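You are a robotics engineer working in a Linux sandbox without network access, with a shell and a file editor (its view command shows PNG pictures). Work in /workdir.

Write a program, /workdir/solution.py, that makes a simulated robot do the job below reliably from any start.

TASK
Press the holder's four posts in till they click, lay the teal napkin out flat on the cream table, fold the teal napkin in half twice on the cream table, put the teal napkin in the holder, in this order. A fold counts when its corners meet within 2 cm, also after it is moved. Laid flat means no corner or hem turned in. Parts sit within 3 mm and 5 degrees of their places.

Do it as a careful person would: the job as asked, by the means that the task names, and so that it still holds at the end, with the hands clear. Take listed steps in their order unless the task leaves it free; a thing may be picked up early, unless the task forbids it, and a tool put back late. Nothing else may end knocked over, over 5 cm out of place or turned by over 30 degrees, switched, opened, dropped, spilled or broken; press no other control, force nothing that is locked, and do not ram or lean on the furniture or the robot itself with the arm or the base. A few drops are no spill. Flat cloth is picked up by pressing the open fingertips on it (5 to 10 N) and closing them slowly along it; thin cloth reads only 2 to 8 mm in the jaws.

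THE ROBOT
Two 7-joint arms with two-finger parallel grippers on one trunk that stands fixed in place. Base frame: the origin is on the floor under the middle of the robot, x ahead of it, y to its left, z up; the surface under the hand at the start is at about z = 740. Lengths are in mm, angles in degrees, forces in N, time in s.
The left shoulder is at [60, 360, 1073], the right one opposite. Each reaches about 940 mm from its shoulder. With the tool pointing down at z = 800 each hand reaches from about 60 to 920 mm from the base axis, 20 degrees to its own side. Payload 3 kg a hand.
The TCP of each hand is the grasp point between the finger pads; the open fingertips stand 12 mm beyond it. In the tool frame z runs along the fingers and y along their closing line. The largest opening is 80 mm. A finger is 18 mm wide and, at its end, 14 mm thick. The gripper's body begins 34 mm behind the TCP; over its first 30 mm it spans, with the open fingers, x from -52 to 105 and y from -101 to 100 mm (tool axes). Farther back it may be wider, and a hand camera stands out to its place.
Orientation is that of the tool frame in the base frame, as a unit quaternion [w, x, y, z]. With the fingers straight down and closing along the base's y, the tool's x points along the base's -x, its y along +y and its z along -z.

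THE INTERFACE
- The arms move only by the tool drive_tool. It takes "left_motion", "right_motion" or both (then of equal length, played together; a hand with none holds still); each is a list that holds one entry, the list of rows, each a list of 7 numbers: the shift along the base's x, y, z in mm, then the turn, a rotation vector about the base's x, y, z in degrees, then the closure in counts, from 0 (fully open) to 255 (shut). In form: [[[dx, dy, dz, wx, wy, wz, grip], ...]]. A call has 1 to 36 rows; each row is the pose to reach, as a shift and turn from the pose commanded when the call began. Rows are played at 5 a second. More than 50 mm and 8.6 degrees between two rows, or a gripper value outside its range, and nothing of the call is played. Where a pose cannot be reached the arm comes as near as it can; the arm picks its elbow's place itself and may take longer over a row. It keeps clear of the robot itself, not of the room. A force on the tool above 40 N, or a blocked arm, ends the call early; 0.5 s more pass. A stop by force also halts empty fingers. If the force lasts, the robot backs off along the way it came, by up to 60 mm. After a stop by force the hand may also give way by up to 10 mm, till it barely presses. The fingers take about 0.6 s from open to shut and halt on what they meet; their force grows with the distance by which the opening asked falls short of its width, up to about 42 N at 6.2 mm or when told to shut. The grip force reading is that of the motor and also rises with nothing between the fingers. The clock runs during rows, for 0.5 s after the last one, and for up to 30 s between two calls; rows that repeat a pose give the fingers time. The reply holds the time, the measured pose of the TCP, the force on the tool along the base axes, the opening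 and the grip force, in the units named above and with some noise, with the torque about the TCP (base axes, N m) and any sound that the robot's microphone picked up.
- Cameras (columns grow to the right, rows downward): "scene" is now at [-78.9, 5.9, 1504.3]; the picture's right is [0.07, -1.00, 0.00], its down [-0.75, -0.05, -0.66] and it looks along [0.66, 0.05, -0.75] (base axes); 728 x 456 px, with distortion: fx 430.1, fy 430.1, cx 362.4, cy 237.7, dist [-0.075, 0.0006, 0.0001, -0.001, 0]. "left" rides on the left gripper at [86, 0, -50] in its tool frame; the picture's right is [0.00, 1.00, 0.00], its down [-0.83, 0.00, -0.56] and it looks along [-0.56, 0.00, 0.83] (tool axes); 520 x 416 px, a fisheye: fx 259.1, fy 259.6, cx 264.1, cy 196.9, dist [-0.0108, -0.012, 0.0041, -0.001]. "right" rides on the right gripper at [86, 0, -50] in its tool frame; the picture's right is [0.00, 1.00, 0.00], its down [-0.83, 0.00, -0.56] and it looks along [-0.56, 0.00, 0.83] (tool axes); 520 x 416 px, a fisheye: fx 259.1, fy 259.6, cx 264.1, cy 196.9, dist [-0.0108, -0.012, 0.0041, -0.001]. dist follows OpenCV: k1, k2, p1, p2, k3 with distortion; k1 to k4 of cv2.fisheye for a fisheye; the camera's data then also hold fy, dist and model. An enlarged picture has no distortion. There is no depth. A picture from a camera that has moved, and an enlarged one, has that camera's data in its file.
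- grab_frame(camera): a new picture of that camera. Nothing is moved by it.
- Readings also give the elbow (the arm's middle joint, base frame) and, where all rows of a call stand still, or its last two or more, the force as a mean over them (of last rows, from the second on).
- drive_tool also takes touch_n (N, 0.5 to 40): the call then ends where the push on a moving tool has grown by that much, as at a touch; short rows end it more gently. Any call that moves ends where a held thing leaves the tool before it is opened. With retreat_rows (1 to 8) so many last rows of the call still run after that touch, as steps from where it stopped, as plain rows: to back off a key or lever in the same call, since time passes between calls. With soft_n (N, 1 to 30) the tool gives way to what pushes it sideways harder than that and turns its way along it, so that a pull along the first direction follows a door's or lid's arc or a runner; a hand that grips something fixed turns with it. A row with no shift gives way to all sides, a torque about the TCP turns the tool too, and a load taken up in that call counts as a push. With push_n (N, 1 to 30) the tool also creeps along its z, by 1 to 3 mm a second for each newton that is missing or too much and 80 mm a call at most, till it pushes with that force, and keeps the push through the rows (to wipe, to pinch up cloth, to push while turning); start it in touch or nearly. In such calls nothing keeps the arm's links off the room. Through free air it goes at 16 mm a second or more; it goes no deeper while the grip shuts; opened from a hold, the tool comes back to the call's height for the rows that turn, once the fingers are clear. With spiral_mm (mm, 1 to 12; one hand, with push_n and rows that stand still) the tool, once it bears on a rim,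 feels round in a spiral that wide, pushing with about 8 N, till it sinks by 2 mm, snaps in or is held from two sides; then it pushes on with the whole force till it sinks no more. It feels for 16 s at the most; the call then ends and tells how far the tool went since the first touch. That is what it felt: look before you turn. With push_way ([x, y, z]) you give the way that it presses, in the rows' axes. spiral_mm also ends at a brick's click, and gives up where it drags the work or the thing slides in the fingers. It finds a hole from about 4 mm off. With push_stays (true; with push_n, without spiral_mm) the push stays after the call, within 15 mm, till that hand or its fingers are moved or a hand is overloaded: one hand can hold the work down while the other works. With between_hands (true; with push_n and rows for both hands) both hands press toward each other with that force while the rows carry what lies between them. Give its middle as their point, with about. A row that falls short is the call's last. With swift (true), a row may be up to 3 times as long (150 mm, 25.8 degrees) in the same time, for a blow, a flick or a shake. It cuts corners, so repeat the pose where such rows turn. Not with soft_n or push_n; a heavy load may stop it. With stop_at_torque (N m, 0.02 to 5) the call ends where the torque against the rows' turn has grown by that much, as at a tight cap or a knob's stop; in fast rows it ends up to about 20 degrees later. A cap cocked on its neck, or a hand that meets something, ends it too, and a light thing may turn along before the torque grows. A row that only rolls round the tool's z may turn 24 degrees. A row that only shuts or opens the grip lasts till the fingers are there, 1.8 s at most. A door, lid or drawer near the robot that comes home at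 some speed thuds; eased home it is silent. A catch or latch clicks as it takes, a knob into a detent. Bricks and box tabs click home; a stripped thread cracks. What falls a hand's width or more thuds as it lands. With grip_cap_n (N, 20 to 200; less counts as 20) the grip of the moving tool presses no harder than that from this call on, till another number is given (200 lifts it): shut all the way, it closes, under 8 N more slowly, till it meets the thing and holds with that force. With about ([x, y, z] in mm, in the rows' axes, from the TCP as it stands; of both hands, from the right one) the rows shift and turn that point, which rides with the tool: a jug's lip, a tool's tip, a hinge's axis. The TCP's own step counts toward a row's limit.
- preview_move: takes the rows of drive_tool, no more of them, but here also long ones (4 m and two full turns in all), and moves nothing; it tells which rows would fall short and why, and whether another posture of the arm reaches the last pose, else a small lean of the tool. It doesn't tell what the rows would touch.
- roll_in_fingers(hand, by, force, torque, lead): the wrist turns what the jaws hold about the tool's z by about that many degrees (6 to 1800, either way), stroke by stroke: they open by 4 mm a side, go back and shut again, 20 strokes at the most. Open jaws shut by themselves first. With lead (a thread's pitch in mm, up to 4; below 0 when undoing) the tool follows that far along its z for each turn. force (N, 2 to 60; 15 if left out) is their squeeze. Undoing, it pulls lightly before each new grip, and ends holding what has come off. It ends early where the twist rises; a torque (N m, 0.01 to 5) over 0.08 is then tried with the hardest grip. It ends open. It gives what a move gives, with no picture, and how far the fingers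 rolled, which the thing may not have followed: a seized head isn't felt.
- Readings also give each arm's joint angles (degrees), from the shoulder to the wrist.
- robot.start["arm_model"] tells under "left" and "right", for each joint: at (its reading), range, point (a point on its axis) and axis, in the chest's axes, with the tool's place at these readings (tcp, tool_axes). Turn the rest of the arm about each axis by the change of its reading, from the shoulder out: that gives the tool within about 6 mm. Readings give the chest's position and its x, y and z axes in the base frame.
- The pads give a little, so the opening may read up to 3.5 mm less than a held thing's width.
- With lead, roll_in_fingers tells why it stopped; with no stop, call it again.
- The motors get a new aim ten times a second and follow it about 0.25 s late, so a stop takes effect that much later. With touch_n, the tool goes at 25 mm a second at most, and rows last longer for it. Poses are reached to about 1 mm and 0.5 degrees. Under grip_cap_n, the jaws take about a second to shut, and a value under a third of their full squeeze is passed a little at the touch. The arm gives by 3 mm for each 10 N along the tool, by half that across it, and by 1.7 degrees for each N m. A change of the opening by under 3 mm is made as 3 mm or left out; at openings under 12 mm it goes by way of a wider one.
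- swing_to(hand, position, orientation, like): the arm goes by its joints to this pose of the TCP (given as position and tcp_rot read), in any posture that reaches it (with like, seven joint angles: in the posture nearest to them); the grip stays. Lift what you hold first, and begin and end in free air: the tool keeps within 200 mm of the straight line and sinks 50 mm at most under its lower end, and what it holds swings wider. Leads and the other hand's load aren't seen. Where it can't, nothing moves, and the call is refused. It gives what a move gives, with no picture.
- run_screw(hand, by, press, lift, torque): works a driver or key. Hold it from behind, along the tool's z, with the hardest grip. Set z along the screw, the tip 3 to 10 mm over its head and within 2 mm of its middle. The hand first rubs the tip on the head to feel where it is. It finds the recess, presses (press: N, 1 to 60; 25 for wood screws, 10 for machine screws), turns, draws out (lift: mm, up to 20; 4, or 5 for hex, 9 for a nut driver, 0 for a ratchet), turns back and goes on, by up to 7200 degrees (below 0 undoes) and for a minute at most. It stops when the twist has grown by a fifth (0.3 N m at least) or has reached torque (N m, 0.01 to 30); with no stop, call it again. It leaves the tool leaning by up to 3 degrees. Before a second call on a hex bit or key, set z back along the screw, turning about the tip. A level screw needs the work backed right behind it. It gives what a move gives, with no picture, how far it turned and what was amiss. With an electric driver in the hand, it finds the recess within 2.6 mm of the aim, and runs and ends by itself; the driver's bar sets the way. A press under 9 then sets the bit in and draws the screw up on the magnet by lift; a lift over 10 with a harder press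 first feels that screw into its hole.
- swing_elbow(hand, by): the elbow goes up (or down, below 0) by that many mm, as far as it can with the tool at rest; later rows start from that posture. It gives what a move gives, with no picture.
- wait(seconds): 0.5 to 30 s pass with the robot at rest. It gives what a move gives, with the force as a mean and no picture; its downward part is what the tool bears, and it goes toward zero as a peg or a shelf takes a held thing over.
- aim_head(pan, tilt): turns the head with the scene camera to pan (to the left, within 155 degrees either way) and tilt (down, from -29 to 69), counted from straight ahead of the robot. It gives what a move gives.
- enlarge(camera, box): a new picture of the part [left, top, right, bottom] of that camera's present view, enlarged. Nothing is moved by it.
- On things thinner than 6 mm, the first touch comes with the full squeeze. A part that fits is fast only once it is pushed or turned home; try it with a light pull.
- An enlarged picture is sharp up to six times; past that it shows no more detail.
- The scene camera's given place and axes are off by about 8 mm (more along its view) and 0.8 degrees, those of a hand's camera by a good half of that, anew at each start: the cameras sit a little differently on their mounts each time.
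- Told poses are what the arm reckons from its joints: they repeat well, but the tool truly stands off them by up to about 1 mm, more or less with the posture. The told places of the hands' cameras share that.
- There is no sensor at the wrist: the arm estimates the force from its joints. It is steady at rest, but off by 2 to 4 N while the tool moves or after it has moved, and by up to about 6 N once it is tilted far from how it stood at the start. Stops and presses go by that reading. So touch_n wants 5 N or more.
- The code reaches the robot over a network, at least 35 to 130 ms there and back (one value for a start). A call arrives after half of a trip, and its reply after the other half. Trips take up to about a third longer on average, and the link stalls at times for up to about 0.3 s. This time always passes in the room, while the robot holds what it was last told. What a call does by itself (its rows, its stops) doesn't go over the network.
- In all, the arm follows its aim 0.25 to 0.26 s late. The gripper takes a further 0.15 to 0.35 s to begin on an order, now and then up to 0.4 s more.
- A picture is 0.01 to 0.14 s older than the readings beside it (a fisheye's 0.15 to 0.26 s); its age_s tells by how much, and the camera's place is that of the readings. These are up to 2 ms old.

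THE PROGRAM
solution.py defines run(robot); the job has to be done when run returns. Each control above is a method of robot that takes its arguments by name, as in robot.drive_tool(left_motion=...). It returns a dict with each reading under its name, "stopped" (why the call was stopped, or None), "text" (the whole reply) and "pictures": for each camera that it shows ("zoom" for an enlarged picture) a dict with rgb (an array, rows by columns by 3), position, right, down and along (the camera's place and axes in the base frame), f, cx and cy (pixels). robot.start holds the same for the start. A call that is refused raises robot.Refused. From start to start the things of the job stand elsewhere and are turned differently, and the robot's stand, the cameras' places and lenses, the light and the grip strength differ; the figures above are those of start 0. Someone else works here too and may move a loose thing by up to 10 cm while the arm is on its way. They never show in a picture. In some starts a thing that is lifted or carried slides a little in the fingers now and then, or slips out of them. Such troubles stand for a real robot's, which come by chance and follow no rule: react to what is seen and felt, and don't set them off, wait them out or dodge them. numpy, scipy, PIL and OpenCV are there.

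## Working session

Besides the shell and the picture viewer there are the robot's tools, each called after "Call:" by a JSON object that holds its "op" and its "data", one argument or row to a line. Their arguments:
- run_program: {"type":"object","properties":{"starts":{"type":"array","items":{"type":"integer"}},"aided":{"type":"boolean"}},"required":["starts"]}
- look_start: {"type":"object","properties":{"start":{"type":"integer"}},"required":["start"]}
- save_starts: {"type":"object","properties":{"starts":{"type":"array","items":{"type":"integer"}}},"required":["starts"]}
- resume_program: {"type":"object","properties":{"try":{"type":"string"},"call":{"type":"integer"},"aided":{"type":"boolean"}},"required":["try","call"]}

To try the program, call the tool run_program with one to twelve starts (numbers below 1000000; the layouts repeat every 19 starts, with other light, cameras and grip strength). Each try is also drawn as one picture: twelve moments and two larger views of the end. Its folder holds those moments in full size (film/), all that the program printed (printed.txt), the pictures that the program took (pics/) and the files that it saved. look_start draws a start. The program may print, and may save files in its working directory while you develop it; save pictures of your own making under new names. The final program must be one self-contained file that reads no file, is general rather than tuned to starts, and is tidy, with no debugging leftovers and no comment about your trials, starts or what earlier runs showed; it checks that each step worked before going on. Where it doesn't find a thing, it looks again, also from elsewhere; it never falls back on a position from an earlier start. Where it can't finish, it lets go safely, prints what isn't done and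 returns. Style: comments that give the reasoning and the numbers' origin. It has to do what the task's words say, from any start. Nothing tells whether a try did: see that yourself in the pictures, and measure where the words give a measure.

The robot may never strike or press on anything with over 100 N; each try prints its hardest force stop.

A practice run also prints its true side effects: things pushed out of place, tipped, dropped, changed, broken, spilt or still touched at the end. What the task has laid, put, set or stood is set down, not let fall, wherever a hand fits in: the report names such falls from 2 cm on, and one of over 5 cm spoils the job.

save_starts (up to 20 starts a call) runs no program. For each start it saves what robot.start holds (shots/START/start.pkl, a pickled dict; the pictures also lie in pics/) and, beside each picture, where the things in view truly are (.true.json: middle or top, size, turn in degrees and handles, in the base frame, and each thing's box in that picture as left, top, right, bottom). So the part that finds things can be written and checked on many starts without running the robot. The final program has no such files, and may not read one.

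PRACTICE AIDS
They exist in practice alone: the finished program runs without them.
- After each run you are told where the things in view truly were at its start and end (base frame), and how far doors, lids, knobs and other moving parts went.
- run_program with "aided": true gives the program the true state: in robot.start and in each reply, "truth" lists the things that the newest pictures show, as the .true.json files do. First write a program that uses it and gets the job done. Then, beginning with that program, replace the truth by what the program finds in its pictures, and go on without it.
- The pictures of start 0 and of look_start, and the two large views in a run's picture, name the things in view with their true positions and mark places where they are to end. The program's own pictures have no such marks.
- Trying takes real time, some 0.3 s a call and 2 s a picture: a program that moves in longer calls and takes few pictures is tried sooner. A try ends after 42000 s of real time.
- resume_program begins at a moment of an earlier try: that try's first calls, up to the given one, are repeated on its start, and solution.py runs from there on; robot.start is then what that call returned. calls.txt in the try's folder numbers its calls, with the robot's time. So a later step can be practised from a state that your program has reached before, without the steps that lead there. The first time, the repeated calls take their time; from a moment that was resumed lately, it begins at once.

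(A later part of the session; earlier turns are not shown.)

Call:
{"op": "run_program", "data": {
  "starts": [19,20,21,22,24,26,27,30,32,34,35,36],
  "aided": true
}}

```text
start 19: the program ran to its end; ended at 2118 s after 1058 calls; force stops 0; side effects: none; picture: runs/093_start19/film.png
truly, at the start (base frame, mm): napkin holder middle [604.0, -82.0, 749.0], turned -96.0 degrees; beech post middle [518.0, 466.0, 778.0], turned -97.0 degrees; beech post middle [567.0, 459.0, 778.0], turned -97.0 degrees; beech post middle [617.0, 453.0, 778.0], turned -97.0 degrees; beech post middle [667.0, 446.0, 778.0], turned -97.0 degrees; teal napkin middle [692.0, 213.0, 761.0], its own corners [[634.0, 244.0, 756.0], [653.0, 94.0, 747.0], [706.0, 264.0, 787.0], [718.0, 359.0, 741.0]], 20% lying open; cream table top [720.0, 70.0, 740.0], turned -90.0 degrees; holder top [604.0, -82.0, 758.0], turned -96.0 degrees; drilled block middle [592.0, 456.0, 749.0], turned -97.0 degrees
truly, at the end (base frame, mm): napkin holder middle [606.0, -80.0, 749.0], turned -94.0 degrees; beech post middle [597.0, -202.0, 779.0], turned -93.0 degrees; beech post middle [728.0, -90.0, 779.0], turned -128.0 degrees; beech post middle [485.0, -71.0, 779.0], turned -141.0 degrees; beech post middle [616.0, 41.0, 779.0], turned -126.0 degrees; teal napkin middle [701.0, 170.0, 746.0], its own corners [[819.0, 325.0, 748.0], [765.0, 63.0, 769.0], [526.0, 84.0, 776.0], [557.0, 316.0, 741.0]], 64% lying open; cream table top [720.0, 70.0, 740.0], turned -90.0 degrees; holder top [606.0, -80.0, 758.0], turned -94.0 degrees; drink can ring pull middle [653.0, -573.0, 1024.0], turned to -0.0 degrees (shut 0.0, open 100.0); drink can middle [648.0, -570.0, 968.0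], turned -120.0 degrees
truly, parts that move: drink can ring pull turns from 0 (shut) to 100 (open) degrees: -0 at the start, -0 to -0 on the way, -0 at the end
Not done: napkin laid flat, folded twice and put in the holder (the napkin would not lie flat).

start 20: the program crashed; ended at 1474 s after 839 calls; force stops 5, the hardest at 61 N; side effects: nh napkin is still touched; picture: runs/093_start20/film.png
truly, at the start (base frame, mm): napkin holder middle [653.0, -169.0, 749.0], turned 137.0 degrees; beech post middle [431.0, 416.0, 778.0], turned -102.0 degrees; beech post middle [480.0, 405.0, 778.0], turned -102.0 degrees; beech post middle [529.0, 394.0, 778.0], turned -102.0 degrees; beech post middle [578.0, 384.0, 778.0], turned -102.0 degrees; teal napkin middle [605.0, 169.0, 763.0], its own corners [[535.0, 127.0, 744.0], [669.0, 75.0, 741.0], [593.0, 183.0, 806.0], [507.0, 269.0, 741.0]], 19% lying open; cream table top [670.0, 20.0, 740.0], turned -90.0 degrees; holder top [653.0, -169.0, 758.0], turned 137.0 degrees; drilled block middle [505.0, 400.0, 749.0], turned -102.0 degrees
truly, at the end (base frame, mm): napkin holder middle [762.0, -329.0, 749.0], turned -174.0 degrees; beech post middle [774.0, -451.0, 779.0], turned -104.0 degrees; beech post middle [750.0, -208.0, 779.0], turned -81.0 degrees; beech post middle [884.0, -318.0, 779.0], turned -173.0 degrees; beech post middle [641.0, -341.0, 779.0], turned -83.0 degrees; teal napkin middle [402.0, 267.0, 1006.0], its own corners [[425.0, 243.0, 788.0], [425.0, 212.0, 994.0], [411.0, 235.0, 1098.0], [392.0, 308.0, 853.0]], 9% lying open; cream table top [670.0, 20.0, 740.0], turned -90.0 degrees; holder top [762.0, -329.0, 758.0], turned -174.0 degrees; drink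 can ring pull middle [603.0, -623.0, 1024.0], turned to -0.0 degrees (shut 0.0, open 100.0); drink can middle [598.0, -620.0, 968.0], turned -120.0 degrees
truly, parts that move: drink can ring pull turns from 0 (shut) to 100 (open) degrees: -0 at the start, -0 to -0 on the way, -0 at the end
Traceback (most recent call last):
  File "solution.py", line 2402, in run
    Napkin(room).run()
    ~~~~~~~~~~~~~~~~^^
  File "solution.py", line 2384, in run
    outline = self.halve(self.lay_flat(), self.fold_first, self.strip_misfit)
                         ~~~~~~~~~~~~~^^
  File "solution.py", line 2104, in lay_flat
    if self.spread(outline, grip, pinches, angle, -way if flip else way):
       ~~~~~~~~~~~^^^^^^^^^^^^^^^^^^^^^^^^^^^^^^^^^^^^^^^^^^^^^^^^^^^^^^
  File "solution.py", line 2194, in spread
    if hands.carry(self.lay_way(Hold(hands.poses()), end, angle, grip, way)[1], 150) and grip == "hem":
       ~~~~~~~~~~~^^^^^^^^^^^^^^^^^^^^^^^^^^^^^^^^^^^^^^^^^^^^^^^^^^^^^^^^^^^^^^^^^^
  File "solution.py", line 1865, in carry
    reply = self.rig.follow({h: [poses[h] for poses in way[1:]] for h in self.pinches}, speed, rest=rest)
  File "solution.py", line 333, in follow
    steps[[0, -1]] = 0.5
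    ~~~~~^^^^^^^^^
IndexError: index 0 is out of bounds for axis 0 with size 0

start 21: the program ran to its end; ended at 1653 s after 781 calls; force stops 0; side effects: none; picture: runs/093_start21/film.png
truly, at the start (base frame, mm): napkin holder middle [452.0, -186.0, 749.0], turned 17.0 degrees; beech post middle [478.0, 430.0, 778.0], turned -78.0 degrees; beech post middle [527.0, 440.0, 778.0], turned -78.0 degrees; beech post middle [576.0, 450.0, 778.0], turned -78.0 degrees; beech post middle [625.0, 460.0, 778.0], turned -78.0 degrees; teal napkin middle [497.0, 251.0, 762.0], its own corners [[417.0, 235.0, 749.0], [541.0, 154.0, 741.0], [486.0, 258.0, 794.0], [415.0, 355.0, 741.0]], 19% lying open; cream table top [570.0, 70.0, 740.0], turned -90.0 degrees; holder top [452.0, -186.0, 758.0], turned 17.0 degrees; drilled block middle [551.0, 445.0, 749.0], turned -78.0 degrees
truly, at the end (base frame, mm): napkin holder middle [459.0, -185.0, 749.0], turned -70.0 degrees; beech post middle [345.0, -227.0, 779.0], turned 124.0 degrees; beech post middle [574.0, -143.0, 779.0], turned 133.0 degrees; beech post middle [417.0, -70.0, 779.0], turned 125.0 degrees; beech post middle [501.0, -299.0, 779.0], turned 99.0 degrees; teal napkin middle [514.0, 112.0, 751.0], its own corners [[578.0, 69.0, 751.0], [456.0, 81.0, 744.0], [445.0, 327.0, 741.0], [682.0, 104.0, 741.0]], 39% lying open; cream table top [570.0, 70.0, 740.0], turned -90.0 degrees; holder top [459.0, -185.0, 758.0], turned -70.0 degrees; drink can ring pull middle [503.0, -573.0, 1024.0], turned to -0.0 degrees (shut 0.0, open 100.0); drink can middle [498.0, -570.0, 968.0], turned -120.0 degrees
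truly, parts that move: drink can ring pull turns from 0 (shut) to 100 (open) degrees: -0 at the start, -0 to -0 on the way, -0 at the end
Not done: napkin laid flat, folded twice and put in the holder (the napkin would not lie flat).

start 22: the program crashed; ended at 390 s after 250 calls; force stops 0; side effects: nh napkin is still touched; picture: runs/093_start22/film.png
truly, at the start (base frame, mm): napkin holder middle [489.0, -147.0, 749.0], turned 110.0 degrees; beech post middle [389.0, 413.0, 778.0], turned -105.0 degrees; beech post middle [437.0, 400.0, 778.0], turned -105.0 degrees; beech post middle [486.0, 388.0, 778.0], turned -105.0 degrees; beech post middle [534.0, 375.0, 778.0], turned -105.0 degrees; teal napkin middle [570.0, 210.0, 763.0], its own corners [[502.0, 184.0, 741.0], [620.0, 111.0, 742.0], [523.0, 213.0, 777.0], [482.0, 322.0, 741.0]], 18% lying open; cream table top [620.0, 70.0, 740.0], turned -90.0 degrees; holder top [489.0, -147.0, 758.0], turned 110.0 degrees; drilled block middle [462.0, 394.0, 749.0], turned -105.0 degrees
truly, at the end (base frame, mm): napkin holder middle [748.0, -301.0, 749.0], turned 84.0 degrees; beech post middle [735.0, -423.0, 779.0], turned -170.0 degrees; beech post middle [761.0, -180.0, 779.0], turned -164.0 degrees; beech post middle [627.0, -289.0, 779.0], turned -175.0 degrees; beech post middle [870.0, -314.0, 779.0], turned -156.0 degrees; teal napkin middle [481.0, 241.0, 1029.0], its own corners [[380.0, 254.0, 984.0], [404.0, 259.0, 1122.0], [500.0, 257.0, 883.0], [535.0, 237.0, 813.0]], 10% lying open; cream table top [620.0, 70.0, 740.0], turned -90.0 degrees; holder top [748.0, -301.0, 758.0], turned 84.0 degrees; drink can ring pull middle [553.0, -573.0, 1024.0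], turned to -0.0 degrees (shut 0.0, open 100.0); drink can middle [548.0, -570.0, 968.0], turned -120.0 degrees
truly, parts that move: drink can ring pull turns from 0 (shut) to 100 (open) degrees: -0 at the start, -0 to -0 on the way, -0 at the end
Traceback (most recent call last):
  File "solution.py", line 2402, in run
    Napkin(room).run()
    ~~~~~~~~~~~~~~~~^^
  File "solution.py", line 2384, in run
    outline = self.halve(self.lay_flat(), self.fold_first, self.strip_misfit)
                         ~~~~~~~~~~~~~^^
  File "solution.py", line 2104, in lay_flat
    if self.spread(outline, grip, pinches, angle, -way if flip else way):
       ~~~~~~~~~~~^^^^^^^^^^^^^^^^^^^^^^^^^^^^^^^^^^^^^^^^^^^^^^^^^^^^^^
  File "solution.py", line 2194, in spread
    if hands.carry(self.lay_way(Hold(hands.poses()), end, angle, grip, way)[1], 150) and grip == "hem":
       ~~~~~~~~~~~^^^^^^^^^^^^^^^^^^^^^^^^^^^^^^^^^^^^^^^^^^^^^^^^^^^^^^^^^^^^^^^^^^
  File "solution.py", line 1865, in carry
    reply = self.rig.follow({h: [poses[h] for poses in way[1:]] for h in self.pinches}, speed, rest=rest)
  File "solution.py", line 333, in follow
    steps[[0, -1]] = 0.5
    ~~~~~^^^^^^^^^
IndexError: index 0 is out of bounds for axis 0 with size 0

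start 24: the program ran to its end; ended at 2522 s after 1445 calls; force stops 1, the hardest at 46 N; side effects: none; picture: runs/093_start24/film.png
truly, at the start (base frame, mm): napkin holder middle [602.0, -277.0, 749.0], turned 7.0 degrees; beech post middle [330.0, 329.0, 778.0], turned -54.0 degrees; beech post middle [370.0, 358.0, 778.0], turned -54.0 degrees; beech post middle [411.0, 387.0, 778.0], turned -54.0 degrees; beech post middle [452.0, 417.0, 778.0], turned -54.0 degrees; teal napkin middle [506.0, 133.0, 764.0], its own corners [[424.0, 162.0, 741.0], [468.0, 17.0, 742.0], [467.0, 158.0, 798.0], [529.0, 254.0, 741.0]], 18% lying open; cream table top [620.0, 20.0, 740.0], turned -90.0 degrees; holder top [602.0, -277.0, 758.0], turned 7.0 degrees; drilled block middle [391.0, 373.0, 749.0], turned -54.0 degrees
truly, at the end (base frame, mm): napkin holder middle [600.0, -274.0, 749.0], turned 7.0 degrees; beech post middle [479.0, -288.0, 779.0], turned -157.0 degrees; beech post middle [721.0, -259.0, 779.0], turned -139.0 degrees; beech post middle [615.0, -395.0, 779.0], turned -152.0 degrees; beech post middle [586.0, -153.0, 779.0], turned 123.0 degrees; teal napkin middle [610.0, -263.0, 762.0], its own corners [[688.0, -174.0, 780.0], [674.0, -171.0, 764.0], [688.0, -169.0, 761.0], [680.0, -175.0, 776.0]], 26% lying open; cream table top [620.0, 20.0, 740.0], turned -90.0 degrees; holder top [600.0, -274.0, 758.0], turned 7.0 degrees; drink can ring pull middle [553.0, -623.0, 1024.0], turned to -0.0 degrees (shut 0.0, open 100.0); drink can middle [548.0, -620.0, 968.0], turned -120.0 degrees
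truly, parts that move: drink can ring pull turns from 0 (shut) to 100 (open) degrees: -0 at the start, -0 to -0 on the way, -0 at the end

start 26: the program ran to its end; ended at 1318 s after 622 calls; force stops 0; side effects: none; picture: runs/093_start26/film.png
truly, at the start (base frame, mm): napkin holder middle [490.0, -12.0, 749.0], turned 87.0 degrees; beech post middle [468.0, 519.0, 778.0], turned -102.0 degrees; beech post middle [517.0, 509.0, 778.0], turned -102.0 degrees; beech post middle [566.0, 498.0, 778.0], turned -102.0 degrees; beech post middle [614.0, 488.0, 778.0], turned -102.0 degrees; teal napkin middle [484.0, 291.0, 764.0], its own corners [[411.0, 277.0, 741.0], [541.0, 198.0, 746.0], [450.0, 296.0, 812.0], [418.0, 423.0, 741.0]], 18% lying open; cream table top [570.0, 120.0, 740.0], turned -90.0 degrees; holder top [490.0, -12.0, 758.0], turned 87.0 degrees; drilled block middle [541.0, 504.0, 749.0], turned -102.0 degrees
truly, at the end (base frame, mm): napkin holder middle [489.0, -1.0, 749.0], turned 82.0 degrees; beech post middle [368.0, 16.0, 779.0], turned -155.0 degrees; beech post middle [505.0, 120.0, 779.0], turned -135.0 degrees; beech post middle [473.0, -121.0, 779.0], turned -151.0 degrees; beech post middle [610.0, -17.0, 779.0], turned -129.0 degrees; teal napkin middle [725.0, 217.0, 748.0], its own corners [[783.0, 352.0, 747.0], [849.0, 122.0, 747.0], [573.0, 130.0, 763.0], [586.0, 369.0, 752.0]], 60% lying open; cream table top [570.0, 120.0, 740.0], turned -90.0 degrees; holder top [489.0, -1.0, 758.0], turned 82.0 degrees; drink can ring pull middle [503.0, -523.0, 1024.0], turned to -0.0 degrees (shut 0.0, open 100.0); drink can middle [498.0, -520.0, 968.0], turned -120.0 degrees
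truly, parts that move: drink can ring pull turns from 0 (shut) to 100 (open) degrees: -0 at the start, -0 to -0 on the way, -0 at the end
Not done: napkin laid flat, folded twice and put in the holder (the napkin would not lie flat).

start 27: the program crashed; ended at 514 s after 355 calls; force stops 0; side effects: nh napkin is still touched; picture: runs/093_start27/film.png
truly, at the start (base frame, mm): napkin holder middle [662.0, -166.0, 749.0], turned -159.0 degrees; beech post middle [471.0, 412.0, 778.0], turned -111.0 degrees; beech post middle [518.0, 393.0, 778.0], turned -111.0 degrees; beech post middle [564.0, 375.0, 778.0], turned -111.0 degrees; beech post middle [611.0, 357.0, 778.0], turned -111.0 degrees; teal napkin middle [540.0, 145.0, 761.0], its own corners [[470.0, 153.0, 741.0], [574.0, 43.0, 742.0], [544.0, 207.0, 798.0], [518.0, 263.0, 742.0]], 16% lying open; cream table top [670.0, 20.0, 740.0], turned -90.0 degrees; holder top [662.0, -166.0, 758.0], turned -159.0 degrees; drilled block middle [541.0, 384.0, 749.0], turned -111.0 degrees
truly, at the end (base frame, mm): napkin holder middle [751.0, -348.0, 749.0], turned 174.0 degrees; beech post middle [873.0, -360.0, 779.0], turned -117.0 degrees; beech post middle [739.0, -469.0, 779.0], turned 3.0 degrees; beech post middle [764.0, -226.0, 779.0], turned -153.0 degrees; beech post middle [630.0, -335.0, 779.0], turned -166.0 degrees; teal napkin middle [433.0, 234.0, 1020.0], its own corners [[442.0, 305.0, 837.0], [414.0, 196.0, 823.0], [483.0, 187.0, 1092.0], [476.0, 262.0, 1073.0]], 10% lying open; cream table top [670.0, 20.0, 740.0], turned -90.0 degrees; holder top [751.0, -348.0, 758.0], turned 174.0 degrees; drink can ring pull middle [603.0, -623.0, 1024.0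], turned to -0.0 degrees (shut 0.0, open 100.0); drink can middle [598.0, -620.0, 968.0], turned -120.0 degrees
truly, parts that move: drink can ring pull turns from 0 (shut) to 100 (open) degrees: -0 at the start, -0 to -0 on the way, -0 at the end
Traceback (most recent call last):
  File "solution.py", line 2402, in run
    Napkin(room).run()
    ~~~~~~~~~~~~~~~~^^
  File "solution.py", line 2384, in run
    outline = self.halve(self.lay_flat(), self.fold_first, self.strip_misfit)
                         ~~~~~~~~~~~~~^^
  File "solution.py", line 2104, in lay_flat
    if self.spread(outline, grip, pinches, angle, -way if flip else way):
       ~~~~~~~~~~~^^^^^^^^^^^^^^^^^^^^^^^^^^^^^^^^^^^^^^^^^^^^^^^^^^^^^^
  File "solution.py", line 2194, in spread
    if hands.carry(self.lay_way(Hold(hands.poses()), end, angle, grip, way)[1], 150) and grip == "hem":
       ~~~~~~~~~~~^^^^^^^^^^^^^^^^^^^^^^^^^^^^^^^^^^^^^^^^^^^^^^^^^^^^^^^^^^^^^^^^^^
  File "solution.py", line 1865, in carry
    reply = self.rig.follow({h: [poses[h] for poses in way[1:]] for h in self.pinches}, speed, rest=rest)
  File "solution.py", line 333, in follow
    steps[[0, -1]] = 0.5
    ~~~~~^^^^^^^^^
IndexError: index 0 is out of bounds for axis 0 with size 0

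start 30: the program ran to its end; ended at 2499 s after 1355 calls; force stops 15, the hardest at 64 N; side effects: none; picture: runs/093_start30/film.png
truly, at the start (base frame, mm): napkin holder middle [670.0, -213.0, 749.0], turned -94.0 degrees; beech post middle [608.0, 372.0, 778.0], turned -101.0 degrees; beech post middle [657.0, 362.0, 778.0], turned -101.0 degrees; beech post middle [706.0, 353.0, 778.0], turned -101.0 degrees; beech post middle [755.0, 343.0, 778.0], turned -101.0 degrees; teal napkin middle [649.0, 181.0, 763.0], its own corners [[565.0, 176.0, 741.0], [666.0, 66.0, 741.0], [644.0, 150.0, 794.0], [603.0, 307.0, 741.0]], 20% lying open; cream table top [770.0, 20.0, 740.0], turned -90.0 degrees; holder top [670.0, -213.0, 758.0], turned -94.0 degrees; drilled block middle [682.0, 357.0, 749.0], turned -101.0 degrees
truly, at the end (base frame, mm): napkin holder middle [668.0, -214.0, 749.0], turned -96.0 degrees; beech post middle [656.0, -335.0, 779.0], turned 113.0 degrees; beech post middle [790.0, -226.0, 779.0], turned 120.0 degrees; beech post middle [547.0, -201.0, 779.0], turned -140.0 degrees; beech post middle [680.0, -92.0, 779.0], turned -128.0 degrees; teal napkin middle [671.0, -204.0, 763.0], its own corners [[765.0, -135.0, 787.0], [738.0, -158.0, 765.0], [760.0, -128.0, 759.0], [751.0, -149.0, 787.0]], 24% lying open; cream table top [770.0, 20.0, 740.0], turned -90.0 degrees; holder top [668.0, -214.0, 758.0], turned -96.0 degrees
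truly, parts that move: drink can ring pull turns from 0 (shut) to 100 (open) degrees: -0 at the start, -0 to -0 on the way, -0 at the end

start 32: the program crashed; ended at 3153 s after 1772 calls; force stops 1, the hardest at 43 N; side effects: nh napkin on the floor; pressed on wall back with the arm or base; picture: runs/093_start32/film.png
truly, at the start (base frame, mm): napkin holder middle [694.0, -195.0, 749.0], turned -16.0 degrees; beech post middle [601.0, 320.0, 778.0], turned -79.0 degrees; beech post middle [650.0, 330.0, 779.0], turned -79.0 degrees; beech post middle [699.0, 339.0, 778.0], turned -79.0 degrees; beech post middle [748.0, 349.0, 778.0], turned -79.0 degrees; teal napkin middle [655.0, 217.0, 766.0], its own corners [[589.0, 202.0, 741.0], [706.0, 115.0, 753.0], [639.0, 191.0, 812.0], [574.0, 306.0, 779.0]], 16% lying open; cream table top [770.0, 20.0, 740.0], turned -90.0 degrees; holder top [694.0, -195.0, 758.0], turned -16.0 degrees; drilled block middle [674.0, 335.0, 749.0], turned -79.0 degrees
truly, at the end (base frame, mm): napkin holder middle [687.0, -198.0, 749.0], turned -19.0 degrees; beech post middle [648.0, -313.0, 779.0], turned -53.0 degrees; beech post middle [803.0, -238.0, 779.0], turned 133.0 degrees; beech post middle [727.0, -83.0, 779.0], turned 129.0 degrees; beech post middle [572.0, -158.0, 779.0], turned -138.0 degrees; teal napkin middle [351.0, 66.0, 16.0], its own corners [[457.0, 153.0, 1.0], [284.0, 62.0, 28.0], [333.0, -87.0, 1.0], [232.0, 145.0, 5.0]], 29% lying open; cream table top [770.0, 20.0, 740.0], turned -90.0 degrees; holder top [687.0, -198.0, 758.0], turned -19.0 degrees
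truly, parts that move: drink can ring pull turns from 0 (shut) to 100 (open) degrees: -0 at the start, -0 to -0 on the way, -0 at the end
Not done: napkin laid flat, folded twice and put in the holder (the napkin is not to be seen).
Traceback (most recent call last):
  File "solution.py", line 2409, in run
    Napkin(room).see("end", HOLDER_Z + 6)  # DEV
    ~~~~~~~~~~~~~~~~^^^^^^^^^^^^^^^^^^^^^
  File "solution.py", line 2020, in see
    raise Trouble("the napkin is not to be seen")
<run_path>.Trouble: the napkin is not to be seen

start 34: the program crashed; ended at 554 s after 320 calls; force stops 0; side effects: nh napkin is still touched; picture: runs/093_start34/film.png
truly, at the start (base frame, mm): napkin holder middle [468.0, -175.0, 749.0], turned -46.0 degrees; beech post middle [491.0, 335.0, 778.0], turned -92.0 degrees; beech post middle [541.0, 333.0, 778.0], turned -92.0 degrees; beech post middle [591.0, 332.0, 778.0], turned -92.0 degrees; beech post middle [641.0, 330.0, 778.0], turned -92.0 degrees; teal napkin middle [532.0, 186.0, 760.0], its own corners [[474.0, 135.0, 746.0], [595.0, 81.0, 748.0], [514.0, 290.0, 769.0], [414.0, 277.0, 741.0]], 23% lying open; cream table top [570.0, 20.0, 740.0], turned -90.0 degrees; holder top [468.0, -175.0, 758.0], turned -46.0 degrees; drilled block middle [566.0, 332.0, 749.0], turned -92.0 degrees
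truly, at the end (base frame, mm): napkin holder middle [745.0, -335.0, 749.0], turned -92.0 degrees; beech post middle [741.0, -457.0, 779.0], turned 84.0 degrees; beech post middle [750.0, -213.0, 779.0], turned 170.0 degrees; beech post middle [867.0, -339.0, 779.0], turned -178.0 degrees; beech post middle [624.0, -331.0, 779.0], turned 162.0 degrees; teal napkin middle [435.0, 221.0, 1053.0], its own corners [[412.0, 250.0, 923.0], [429.0, 163.0, 851.0], [412.0, 247.0, 975.0], [403.0, 273.0, 1120.0]], 9% lying open; cream table top [570.0, 20.0, 740.0], turned -90.0 degrees; holder top [745.0, -335.0, 758.0], turned -92.0 degrees; drink can ring pull middle [503.0, -623.0, 1024.0], turned to -0.0 degrees (shut 0.0, open 100.0); drink can middle [498.0, -620.0, 968.0], turned -120.0 degrees
truly, parts that move: drink can ring pull turns from 0 (shut) to 100 (open) degrees: -0 at the start, -0 to -0 on the way, -0 at the end
Traceback (most recent call last):
  File "solution.py", line 2402, in run
    Napkin(room).run()
    ~~~~~~~~~~~~~~~~^^
  File "solution.py", line 2384, in run
    outline = self.halve(self.lay_flat(), self.fold_first, self.strip_misfit)
                         ~~~~~~~~~~~~~^^
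  File "solution.py", line 2104, in lay_flat
    if self.spread(outline, grip, pinches, angle, -way if flip else way):
       ~~~~~~~~~~~^^^^^^^^^^^^^^^^^^^^^^^^^^^^^^^^^^^^^^^^^^^^^^^^^^^^^^
  File "solution.py", line 2194, in spread
    if hands.carry(self.lay_way(Hold(hands.poses()), end, angle, grip, way)[1], 150) and grip == "hem":
       ~~~~~~~~~~~^^^^^^^^^^^^^^^^^^^^^^^^^^^^^^^^^^^^^^^^^^^^^^^^^^^^^^^^^^^^^^^^^^
  File "solution.py", line 1865, in carry
    reply = self.rig.follow({h: [poses[h] for poses in way[1:]] for h in self.pinches}, speed, rest=rest)
  File "solution.py", line 333, in follow
    steps[[0, -1]] = 0.5
    ~~~~~^^^^^^^^^
IndexError: index 0 is out of bounds for axis 0 with size 0

start 35: the program crashed; ended at 1075 s after 654 calls; force stops 1, the hardest at 40 N; side effects: nh napkin is still touched; picture: runs/093_start35/film.png
truly, at the start (base frame, mm): napkin holder middle [546.0, -122.0, 749.0], turned -94.0 degrees; beech post middle [317.0, 365.0, 778.0], turned -98.0 degrees; beech post middle [366.0, 359.0, 778.0], turned -98.0 degrees; beech post middle [416.0, 352.0, 778.0], turned -98.0 degrees; beech post middle [466.0, 345.0, 778.0], turned -98.0 degrees; teal napkin middle [467.0, 211.0, 762.0], its own corners [[387.0, 223.0, 741.0], [462.0, 109.0, 742.0], [444.0, 225.0, 805.0], [435.0, 329.0, 744.0]], 18% lying open; cream table top [570.0, 20.0, 740.0], turned -90.0 degrees; holder top [546.0, -122.0, 758.0], turned -94.0 degrees; drilled block middle [391.0, 355.0, 749.0], turned -98.0 degrees
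truly, at the end (base frame, mm): napkin holder middle [752.0, -324.0, 749.0], turned -85.0 degrees; beech post middle [874.0, -313.0, 779.0], turned -87.0 degrees; beech post middle [631.0, -336.0, 779.0], turned 54.0 degrees; beech post middle [741.0, -203.0, 779.0], turned -117.0 degrees; beech post middle [763.0, -446.0, 779.0], turned -133.0 degrees; teal napkin middle [426.0, 255.0, 988.0], its own corners [[388.0, 235.0, 897.0], [423.0, 266.0, 1176.0], [498.0, 281.0, 902.0], [370.0, 228.0, 796.0]], 12% lying open; cream table top [570.0, 20.0, 740.0], turned -90.0 degrees; holder top [752.0, -324.0, 758.0], turned -85.0 degrees; drink can ring pull middle [503.0, -623.0, 1024.0], turned to -0.0 degrees (shut 0.0, open 100.0); drink can middle [498.0, -620.0, 968.0], turned -120.0 degrees
truly, parts that move: drink can ring pull turns from 0 (shut) to 100 (open) degrees: -0 at the start, -0 to -0 on the way, -0 at the end
Traceback (most recent call last):
  File "solution.py", line 2402, in run
    Napkin(room).run()
    ~~~~~~~~~~~~~~~~^^
  File "solution.py", line 2384, in run
    outline = self.halve(self.lay_flat(), self.fold_first, self.strip_misfit)
                         ~~~~~~~~~~~~~^^
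  File "solution.py", line 2104, in lay_flat
    if self.spread(outline, grip, pinches, angle, -way if flip else way):
       ~~~~~~~~~~~^^^^^^^^^^^^^^^^^^^^^^^^^^^^^^^^^^^^^^^^^^^^^^^^^^^^^^
  File "solution.py", line 2194, in spread
    if hands.carry(self.lay_way(Hold(hands.poses()), end, angle, grip, way)[1], 150) and grip == "hem":
       ~~~~~~~~~~~^^^^^^^^^^^^^^^^^^^^^^^^^^^^^^^^^^^^^^^^^^^^^^^^^^^^^^^^^^^^^^^^^^
  File "solution.py", line 1865, in carry
    reply = self.rig.follow({h: [poses[h] for poses in way[1:]] for h in self.pinches}, speed, rest=rest)
  File "solution.py", line 333, in follow
    steps[[0, -1]] = 0.5
    ~~~~~^^^^^^^^^
IndexError: index 0 is out of bounds for axis 0 with size 0

start 36: the program ran to its end; ended at 4484 s after 2437 calls; force stops 2, the hardest at 58 N; side effects: none; picture: runs/093_start36/film.png
truly, at the start (base frame, mm): napkin holder middle [789.0, -148.0, 749.0], turned -139.0 degrees; beech post middle [635.0, 333.0, 778.0], turned -59.0 degrees; beech post middle [678.0, 359.0, 778.0], turned -59.0 degrees; beech post middle [720.0, 385.0, 778.0], turned -59.0 degrees; beech post middle [763.0, 410.0, 778.0], turned -59.0 degrees; teal napkin middle [638.0, 153.0, 761.0], its own corners [[578.0, 132.0, 741.0], [674.0, 39.0, 742.0], [628.0, 227.0, 783.0], [602.0, 302.0, 741.0]], 20% lying open; cream table top [770.0, 20.0, 740.0], turned -90.0 degrees; holder top [789.0, -148.0, 758.0], turned -139.0 degrees; drilled block middle [699.0, 372.0, 749.0], turned -59.0 degrees
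truly, at the end (base frame, mm): napkin holder middle [785.0, -149.0, 749.0], turned -142.0 degrees; beech post middle [881.0, -74.0, 779.0], turned 130.0 degrees; beech post middle [860.0, -245.0, 779.0], turned 120.0 degrees; beech post middle [710.0, -53.0, 779.0], turned -123.0 degrees; beech post middle [689.0, -224.0, 779.0], turned 97.0 degrees; teal napkin middle [614.0, 90.0, 743.0], its own corners [[435.0, 280.0, 744.0], [797.0, 249.0, 752.0], [772.0, 14.0, 741.0], [436.0, -94.0, 750.0]], 86% lying open; cream table top [770.0, 20.0, 740.0], turned -90.0 degrees; holder top [785.0, -149.0, 758.0], turned -142.0 degrees
truly, parts that move: drink can ring pull turns from 0 (shut) to 100 (open) degrees: -0 at the start, -0 to -0 on the way, -0 at the end
Not done: napkin laid flat, folded twice and put in the holder (the napkin would not lie flat).
```

```bash
cd /workdir; for r in runs/093*; do echo $r $(grep 'posts done' $r/log.txt) $(grep -c thud $r/log.txt) $(grep -c 'grip right.* 782' $r/log.txt); done; for r in 22 27 34; do src/lg.sh runs/093_start$r -7 220; echo; done; cat > /tmp/fl.sh <<'EOF'
#!/bin/bash
for r in "$@"; do echo "== $r"; awk '/^SEE/{for(i=1;i<=NF;i++) if($i=="open"){printf "%s%s ", ($2=="s0"?"":$2":"), $(i+1)}} /^ move/{printf "[%s%s%s] ",$2,($2=="tip"?substr($4,3,1):""),($3<0?"-":"")} /blocked/{printf "BLK "} /^FLAT/{printf "FLAT "} /flipped/{printf "FLIP "} /misfit/{printf "mis%s ",$2} /set down/{printf "SD "} /^  short/{printf "sh "} /hover failed/{printf "HF "} END{print ""}' $r/log.txt; done
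EOF
chmod +x /tmp/fl.sh; /tmp/fl.sh runs/093*
```

```text
runs/093_start19 posts done 243.6 0 0
runs/093_start20 posts done 336.0 0 0
runs/093_start21 posts done 237.7 0 0
runs/093_start22 posts done 240.4 0 0
runs/093_start24 posts done 335.0 0 0
runs/093_start26 posts done 219.0 0 0
runs/093_start27 posts done 435.2 0 2
runs/093_start30 posts done 317.1 0 2
runs/093_start32 posts done 732.9 1 3
runs/093_start34 posts done 330.3 0 0
runs/093_start35 posts done 756.8 1 0
runs/093_start36 posts done 430.0 0 3

SEE s0 [755. 104. 17.] 207 199 fill 0.734 cell 0 area 30 C 0 | open 0.22 top 794 hems 129 179 35 96 diag 103 191 z [794 743 753 753] t 347
 move tip 1 {'left': ([696, 27])}
 shift left [-10.5 3. ] 0.75
 pinch <[686.1 30.1 752. ] yaw -194> off [2.7 0.2 0.1] F [6.1] w [0] t 369.4
 pinch <[694.4 38.8 752. ] yaw -194> off [2.2 0. 0.1] F [5.8] w [2.3] t 385.4
 hang 0 [2.3] | open 0.1 top 1219 hems 140 256 81 230 diag 155 336 z [ 984 1122 883 812]

 slide: holder [ 751.9 -344. -5.5] goal [ 750. -335. 0.] [([751, -348, 749], 0, 174)] t 487.1
lane 83 near 323 between -197 331
SEE s0 [547. 160. 81.] 211 133 fill 0.733 cell 0 area 21 C 0 | open 0.16 top 805 hems 151 176 83 120 diag 108 227 z [741 742 798 742] t 487
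 move tip 1 {'left': ([555, 237])}
 shift left [-15. 0.] 0.76
 pinch <[540.8 237.1 752. ] yaw -193> off [ 3.4 -0. -0.1] F [5.] w [2.3] t 510.6
 hang 0 [2.3] | open 0.1 top 1221 hems 116 280 78 242 diag 285 266 z [ 837 824 1092 1072]

 hang 0 [2.4] | open 0.1 top 1236 hems 206 200 274 296 diag 53 121 z [1188 1000 1177 948]

SEE s0 [739. 35. -34.] 249 131 fill 0.709 cell 0 area 23 C 0 | open 0.18 top 797 hems 100 176 183 107 diag 77 16 z [757 756 779 741] t 526
 move tip 1 {'left': ([689, 85])}
 shift left [-7.5 4.5] 0.71
 pinch <[682.2 90.4 752. ] yaw -198> off [2. 0.3 0.3] F [6.] w [1.9] t 549.8
 hang 0 [1.9] | open 0.09 top 1221 hems 113 149 147 197 diag 52 290 z [ 924 851 976 1120]

== runs/093_start19
0.2 [tips-] 0.32 [tips] 0.44 [tips-] 0.46 [tipl] 0.31 [tipl] 0.33 [tips-] 0.51 [tips] BLK sh 0.88 s0b:0.92 [tips-] 0.85 s0b:0.86 [hem] FLIP 0.62 [tips-] 0.75 [hem] 0.94 s0b:0.96 [hem-] 0.95 s0b:0.96 [hem] FLIP 0.79 s0b:0.79 [tips-] 0.92 s0b:0.92 [hem] 0.89 s0b:0.91 [tips-] 0.92 s0b:0.92 [hem-] FLIP 0.81 s0b:0.82 [tips] 0.93 s0b:0.93 [hem-] 0.96 s0b:0.96 [hem] FLIP end:0.64 
== runs/093_start20
0.18 [tipl] 0.27 [tips-] 0.58 [tips] BLK sh BLK sh BLK sh BLK sh 0.87 s0b:0.87 [hem-] 0.9 s0b:0.91 [hem] 0.9 s0b:0.88 [hem-] 0.89 s0b:0.91 [hem] 0.88 s0b:0.9 [hem-] sh sh sh sh sh 0.95 s0b:0.97 FLAT fold_first:0.51 mis21 0.51 [tipl] 0.37 [tipl] 
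== runs/093_start21
0.19 [tipl] 0.31 [tips-] 0.43 [tips] BLK sh 0.35 [tips-] 0.47 [tips] 0.93 s0b:0.94 [hem-] 0.95 s0b:0.96 [tips] 0.29 [tips-] 0.54 [tipl] 0.39 [tips-] 0.37 [tips-] 0.42 [tipl] 0.34 [tipl] 0.33 [tipl] 0.33 [tips-] 0.6 [tipl] 0.5 [tips-] 0.56 [tips-] 0.55 [tipl] 0.32 [tips-] end:0.39 
== runs/093_start22
0.18 [tips] 0.22 [tipl] 
== runs/093_start24
0.18 [tips-] 0.54 [tips] 0.84 s0b:0.84 [hem-] 0.98 s0b:0.98 [hem] FLIP 0.88 s0b:0.88 [tips-] 0.96 s0b:0.96 [hem-] FLIP 0.84 s0b:0.84 [tips] 0.88 s0b:0.89 [hem-] 0.96 s0b:0.98 [hem] FLIP 0.87 s0b:0.87 [tips-] 0.93 s0b:0.94 [hem-] FLIP 0.85 s0b:0.85 [tips] 0.92 s0b:0.92 [hem-] 0.99 s0b:0.99 [tips-] 0.97 s0b:0.97 [tips] 0.92 s0b:0.93 [hem] FLIP 0.85 s0b:0.85 [tips-] 0.96 s0b:0.96 [hem-] FLIP 0.85 s0b:0.85 [hem] 0.99 s0b:0.99 FLAT fold_first:0.51 mis8 fold_second:0.26 mis16 fetched:0.26 loaded:0.25 end:0.26 
== runs/093_start26
0.18 [tips-] 0.3 [tips-] 0.52 [tipl] 0.42 [tipl] 0.34 [tipl] 0.32 [tipl] 0.29 [tipl] 0.39 [tipl] 0.35 [tipl] 0.37 [tips-] 0.48 [tipl] 0.43 [tipl] 0.47 [tipl] 0.4 [tipl] 0.29 [tipl] 0.33 [tips-] 0.46 [tips-] 0.34 [tips-] 0.41 [tips-] 0.38 [tips] end:0.6 
== runs/093_start27
0.16 [tipl] 
== runs/093_start30
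0.2 [tips] 0.59 [tips-] 0.93 s0b:0.93 [hem] 0.98 s0b:0.98 FLAT fold_first:0.5 mis18 0.5 [tipl] 0.33 [tips-] 0.26 [tips] 0.34 [tips-] 0.34 [tips-] 0.37 [tips-] 0.35 [tips] 0.74 [hem-] 0.93 s0b:0.95 [hem] FLIP 0.84 s0b:0.86 [hem-] 0.9 s0b:0.91 [hem] 0.96 s0b:0.96 [hem-] 0.96 s0b:0.96 [hem] 0.97 s0b:0.97 FLAT fold_first:0.49 mis12 fold_second:0.26 mis17 0.26 [tips] 0.47 [tips-] 0.85 s0b:0.86 [hem] 0.97 s0b:0.97 FLAT fold_first:0.51 mis10 fold_second:0.26 mis17 fetched:0.26 loaded:0.24 end:0.24 
== runs/093_start32
0.13 [tipl] 0.33 [tipl] 0.21 [tipl] 0.39 [tips-] 0.3 [tips] 0.43 [tips-] 0.81 s0b:0.81 [hem] 0.96 s0b:0.96 [hem-] 0.95 s0b:0.95 [hem] 0.97 s0b:0.97 FLAT fold_first:0.49 mis16 fold_second:0.26 mis20 0.26 [tips] 0.54 [tips-] 0.91 s0b:0.91 [hem] 0.91 s0b:0.91 [hem-] 0.84 s0b:0.85 [tips] 0.88 s0b:0.88 [hem-] 0.89 s0b:0.9 [hem-] 0.91 s0b:0.91 [hem] 0.83 s0b:0.87 [hem-] 0.96 s0b:0.96 [tips] 0.95 s0b:0.95 [hem-] 0.97 s0b:0.98 FLAT fold_first:0.48 mis7 fold_second:0.26 mis43 0.26 [tipl] 0.2 [tipl] 0.26 [tipl] 0.32 [tipl] 0.26 [tips] sh sh sh sh BLK sh BLK sh BLK sh BLK sh SD BLK sh BLK sh BLK sh BLK sh BLK 
== runs/093_start34
0.23 [tipl] 0.27 [tipl] 0.29 [tipl] 0.18 [tipl] 
== runs/093_start35
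0.14 [tipl] BLK sh BLK sh BLK sh BLK sh 0.26 [tipl] 0.32 [tipl] 0.3 [tipl] 0.39 [tipl] BLK sh 
== runs/093_start36
0.2 [tips] 0.33 [tips-] 0.73 [hem-] 0.93 s0b:0.93 [hem] 0.99 s0b:0.99 FLAT fold_first:0.51 mis15 fold_second:0.25 mis22 0.25 [tips] 0.39 [tips-] 0.54 [tips-] 0.81 s0b:0.82 [tips] 0.79 s0b:0.79 [tips-] 0.79 s0b:0.8 [tips] 0.81 s0b:0.82 [hem-] 0.82 s0b:0.83 [tips] 0.81 s0b:0.81 [hem-] 0.84 s0b:0.88 [hem] 0.86 s0b:0.87 [hem-] 0.96 s0b:0.96 FLAT BLK sh BLK sh BLK sh BLK sh SD fold_first:0.61 mis128 0.61 [tips] 0.77 s0b:0.77 [hem-] 0.97 s0b:0.97 FLAT fold_first:0.48 mis27 0.48 [tips] 0.47 [tips-] 0.47 [tips-] 0.51 [tips] 0.55 [tips-] 0.83 s0b:0.84 [hem] 0.97 s0b:0.97 [hem-] 0.95 s0b:0.97 [hem] 0.98 s0b:0.98 [hem-] FLIP 0.88 s0b:0.88 [hem] 0.96 s0b:0.96 [tips-] 0.95 s0b:0.95 [hem] 0.83 s0b:0.86 [tips-] 0.85 s0b:0.85 [hem-] 0.82 s0b:0.78 [hem] 0.9 s0b:0.94 [hem-] 0.96 s0b:0.97 [tips] 0.84 s0b:0.84 [tips-] 0.96 s0b:0.97 [hem] FLIP 0.83 s0b:0.83 [hem-] end:0.86 
```

```bash
cd /workdir; cat /tmp/top.py; python3 /tmp/top.py 7 250 093_start26; cp v/a.png v/a1.png; python3 /tmp/top.py 7 250 093_start21; cp v/a.png v/a2.png; grep -c preview runs/093_start26/log.txt; src/lg.sh runs/093_start26 1,400 200 | grep -A3 '^SEE' | grep 'move\|pinch' | head -24
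```

```text
import sys,pickle,cv2,numpy as np
sys.path.insert(0,'/workdir/src')
from dev import load_mod
m=load_mod()
# usage: top.py cols size run:t1,t2.. ; top-down views of the head's looks
cols,S=int(sys.argv[1]),int(sys.argv[2]); out=[]
for a in sys.argv[3:]:
    run,_,sel=a.partition(':')
    D=[d for d in pickle.load(open(f'/workdir/runs/{run}/seen.pkl','rb')) if d['camera']=='scene']
    idx=range(len(D)) if not sel else [i for s in sel.split(',') for i in (range(int(s.split('..')[0]),min(len(D),int(s.split('..')[1])+1)) if '..' in s else [int(s)])]
    for i in idx:
        d=D[i]; v=m.View(d['picture'],d['mount']); o=m.Outline(v,d['cream'],d['table'])
        half=max(130.,min(250.,o.length/2+45))
        ch=m.Chart(o.box[:2],half,2*half/(S-1))
        im=v.sample(ch.grid(742))[...,::-1].copy(); im=np.clip(255*(im/255.)**.7,0,255).astype(np.uint8)
        if d['truth']:
            for k,c in enumerate(d['truth']['own_corners']):
                cv2.putText(im,str(k),tuple(int(x)+5 for x in ch.cells(v.on_level(v.project(np.array([c],float)),742)[0])),0,.4,(0,0,255),1)
                cv2.circle(im,tuple(int(x) for x in ch.cells(v.on_level(v.project(np.array([c],float)),742)[0])),4,(0,0,255),1)
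        for t in o.tips: cv2.circle(im,tuple(int(x) for x in ch.cells(t.place)),2,(0,255,255) if t.true else (255,0,255),-1)
        cv2.putText(im,f"{run.split('start')[1]}:{i} {d['tag']}",(3,13),0,.45,(0,0,0),1); out.append(im[:S,:S])
while len(out)%cols: out.append(out[0]*0)
cv2.imwrite('/workdir/v/a.png',np.vstack([np.hstack(out[k:k+cols]) for k in range(0,len(out),cols)]))
0
 move tips -1 {'left': ([442, 393]), 'right': ([517, 221])}
 move tips -1 {'left': ([555, 297]), 'right': ([473, 98])}
 move tip 1 {'left': ([652, 119])}
 pinch <[652.3 118.2 752. ] yaw -150> off [1.1 0.1 0.1] F [8.6] w [1.9] t 423.2
 move tip 1 {'left': ([481, 314])}
 pinch <[480.3 315.9 752.9] yaw 48 lean [-4. -4.5]> off [ 1.4 0.2 -0.1] F [6.4] w [1.9] t 476.7
 move tip 1 {'left': ([513, 325])}
 pinch <[511.6 323.9 752.9] yaw -3 lean [-6. 0.3]> off [ 1.7 0.1 -0. ] F [6.2] w [2.3] t 522.8
 move tip 1 {'left': ([530, 199])}
 pinch <[524.8 202.7 752. ] yaw 67> off [ 2.3 0.4 -0.3] F [7.2] w [1.9] t 557.9
 move tip 1 {'left': ([562, 187])}
 pinch <[563. 186.4 752. ] yaw -51> off [ 2.9 -0.2 -0.1] F [6.3] w [2.7] t 598.6
 move tip 1 {'left': ([539, 212])}
 pinch <[535.2 214.2 752. ] yaw 61> off [ 2.1 0.3 -0.1] F [7.2] w [4.9] t 641.1
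 move tip 1 {'left': ([652, 248])}
 pinch <[648.3 245.8 752. ] yaw -1> off [ 2.7 0.2 -0.2] F [7.4] w [1.9] t 680.8
 move tips -1 {'left': ([586, 189]), 'right': ([770, 40])}
 move tip 1 {'left': ([648, 160])}
 pinch <[647.2 160.7 752. ] yaw -104> off [1.1 0.3 0.1] F [6.9] w [1.9] t 781.1
 move tip 1 {'left': ([520, 246])}
 pinch <[518.6 248.4 752. ] yaw -57> off [ 1.7 0.4 -0.1] F [10.6] w [2.3] t 819.1
 move tip 1 {'left': ([635, 288])}
 pinch <[635.5 289.7 752. ] yaw 7> off [1.3 0.2 0. ] F [7.2] w [0] t 856.5
 move tip 1 {'left': ([605, 269])}
```

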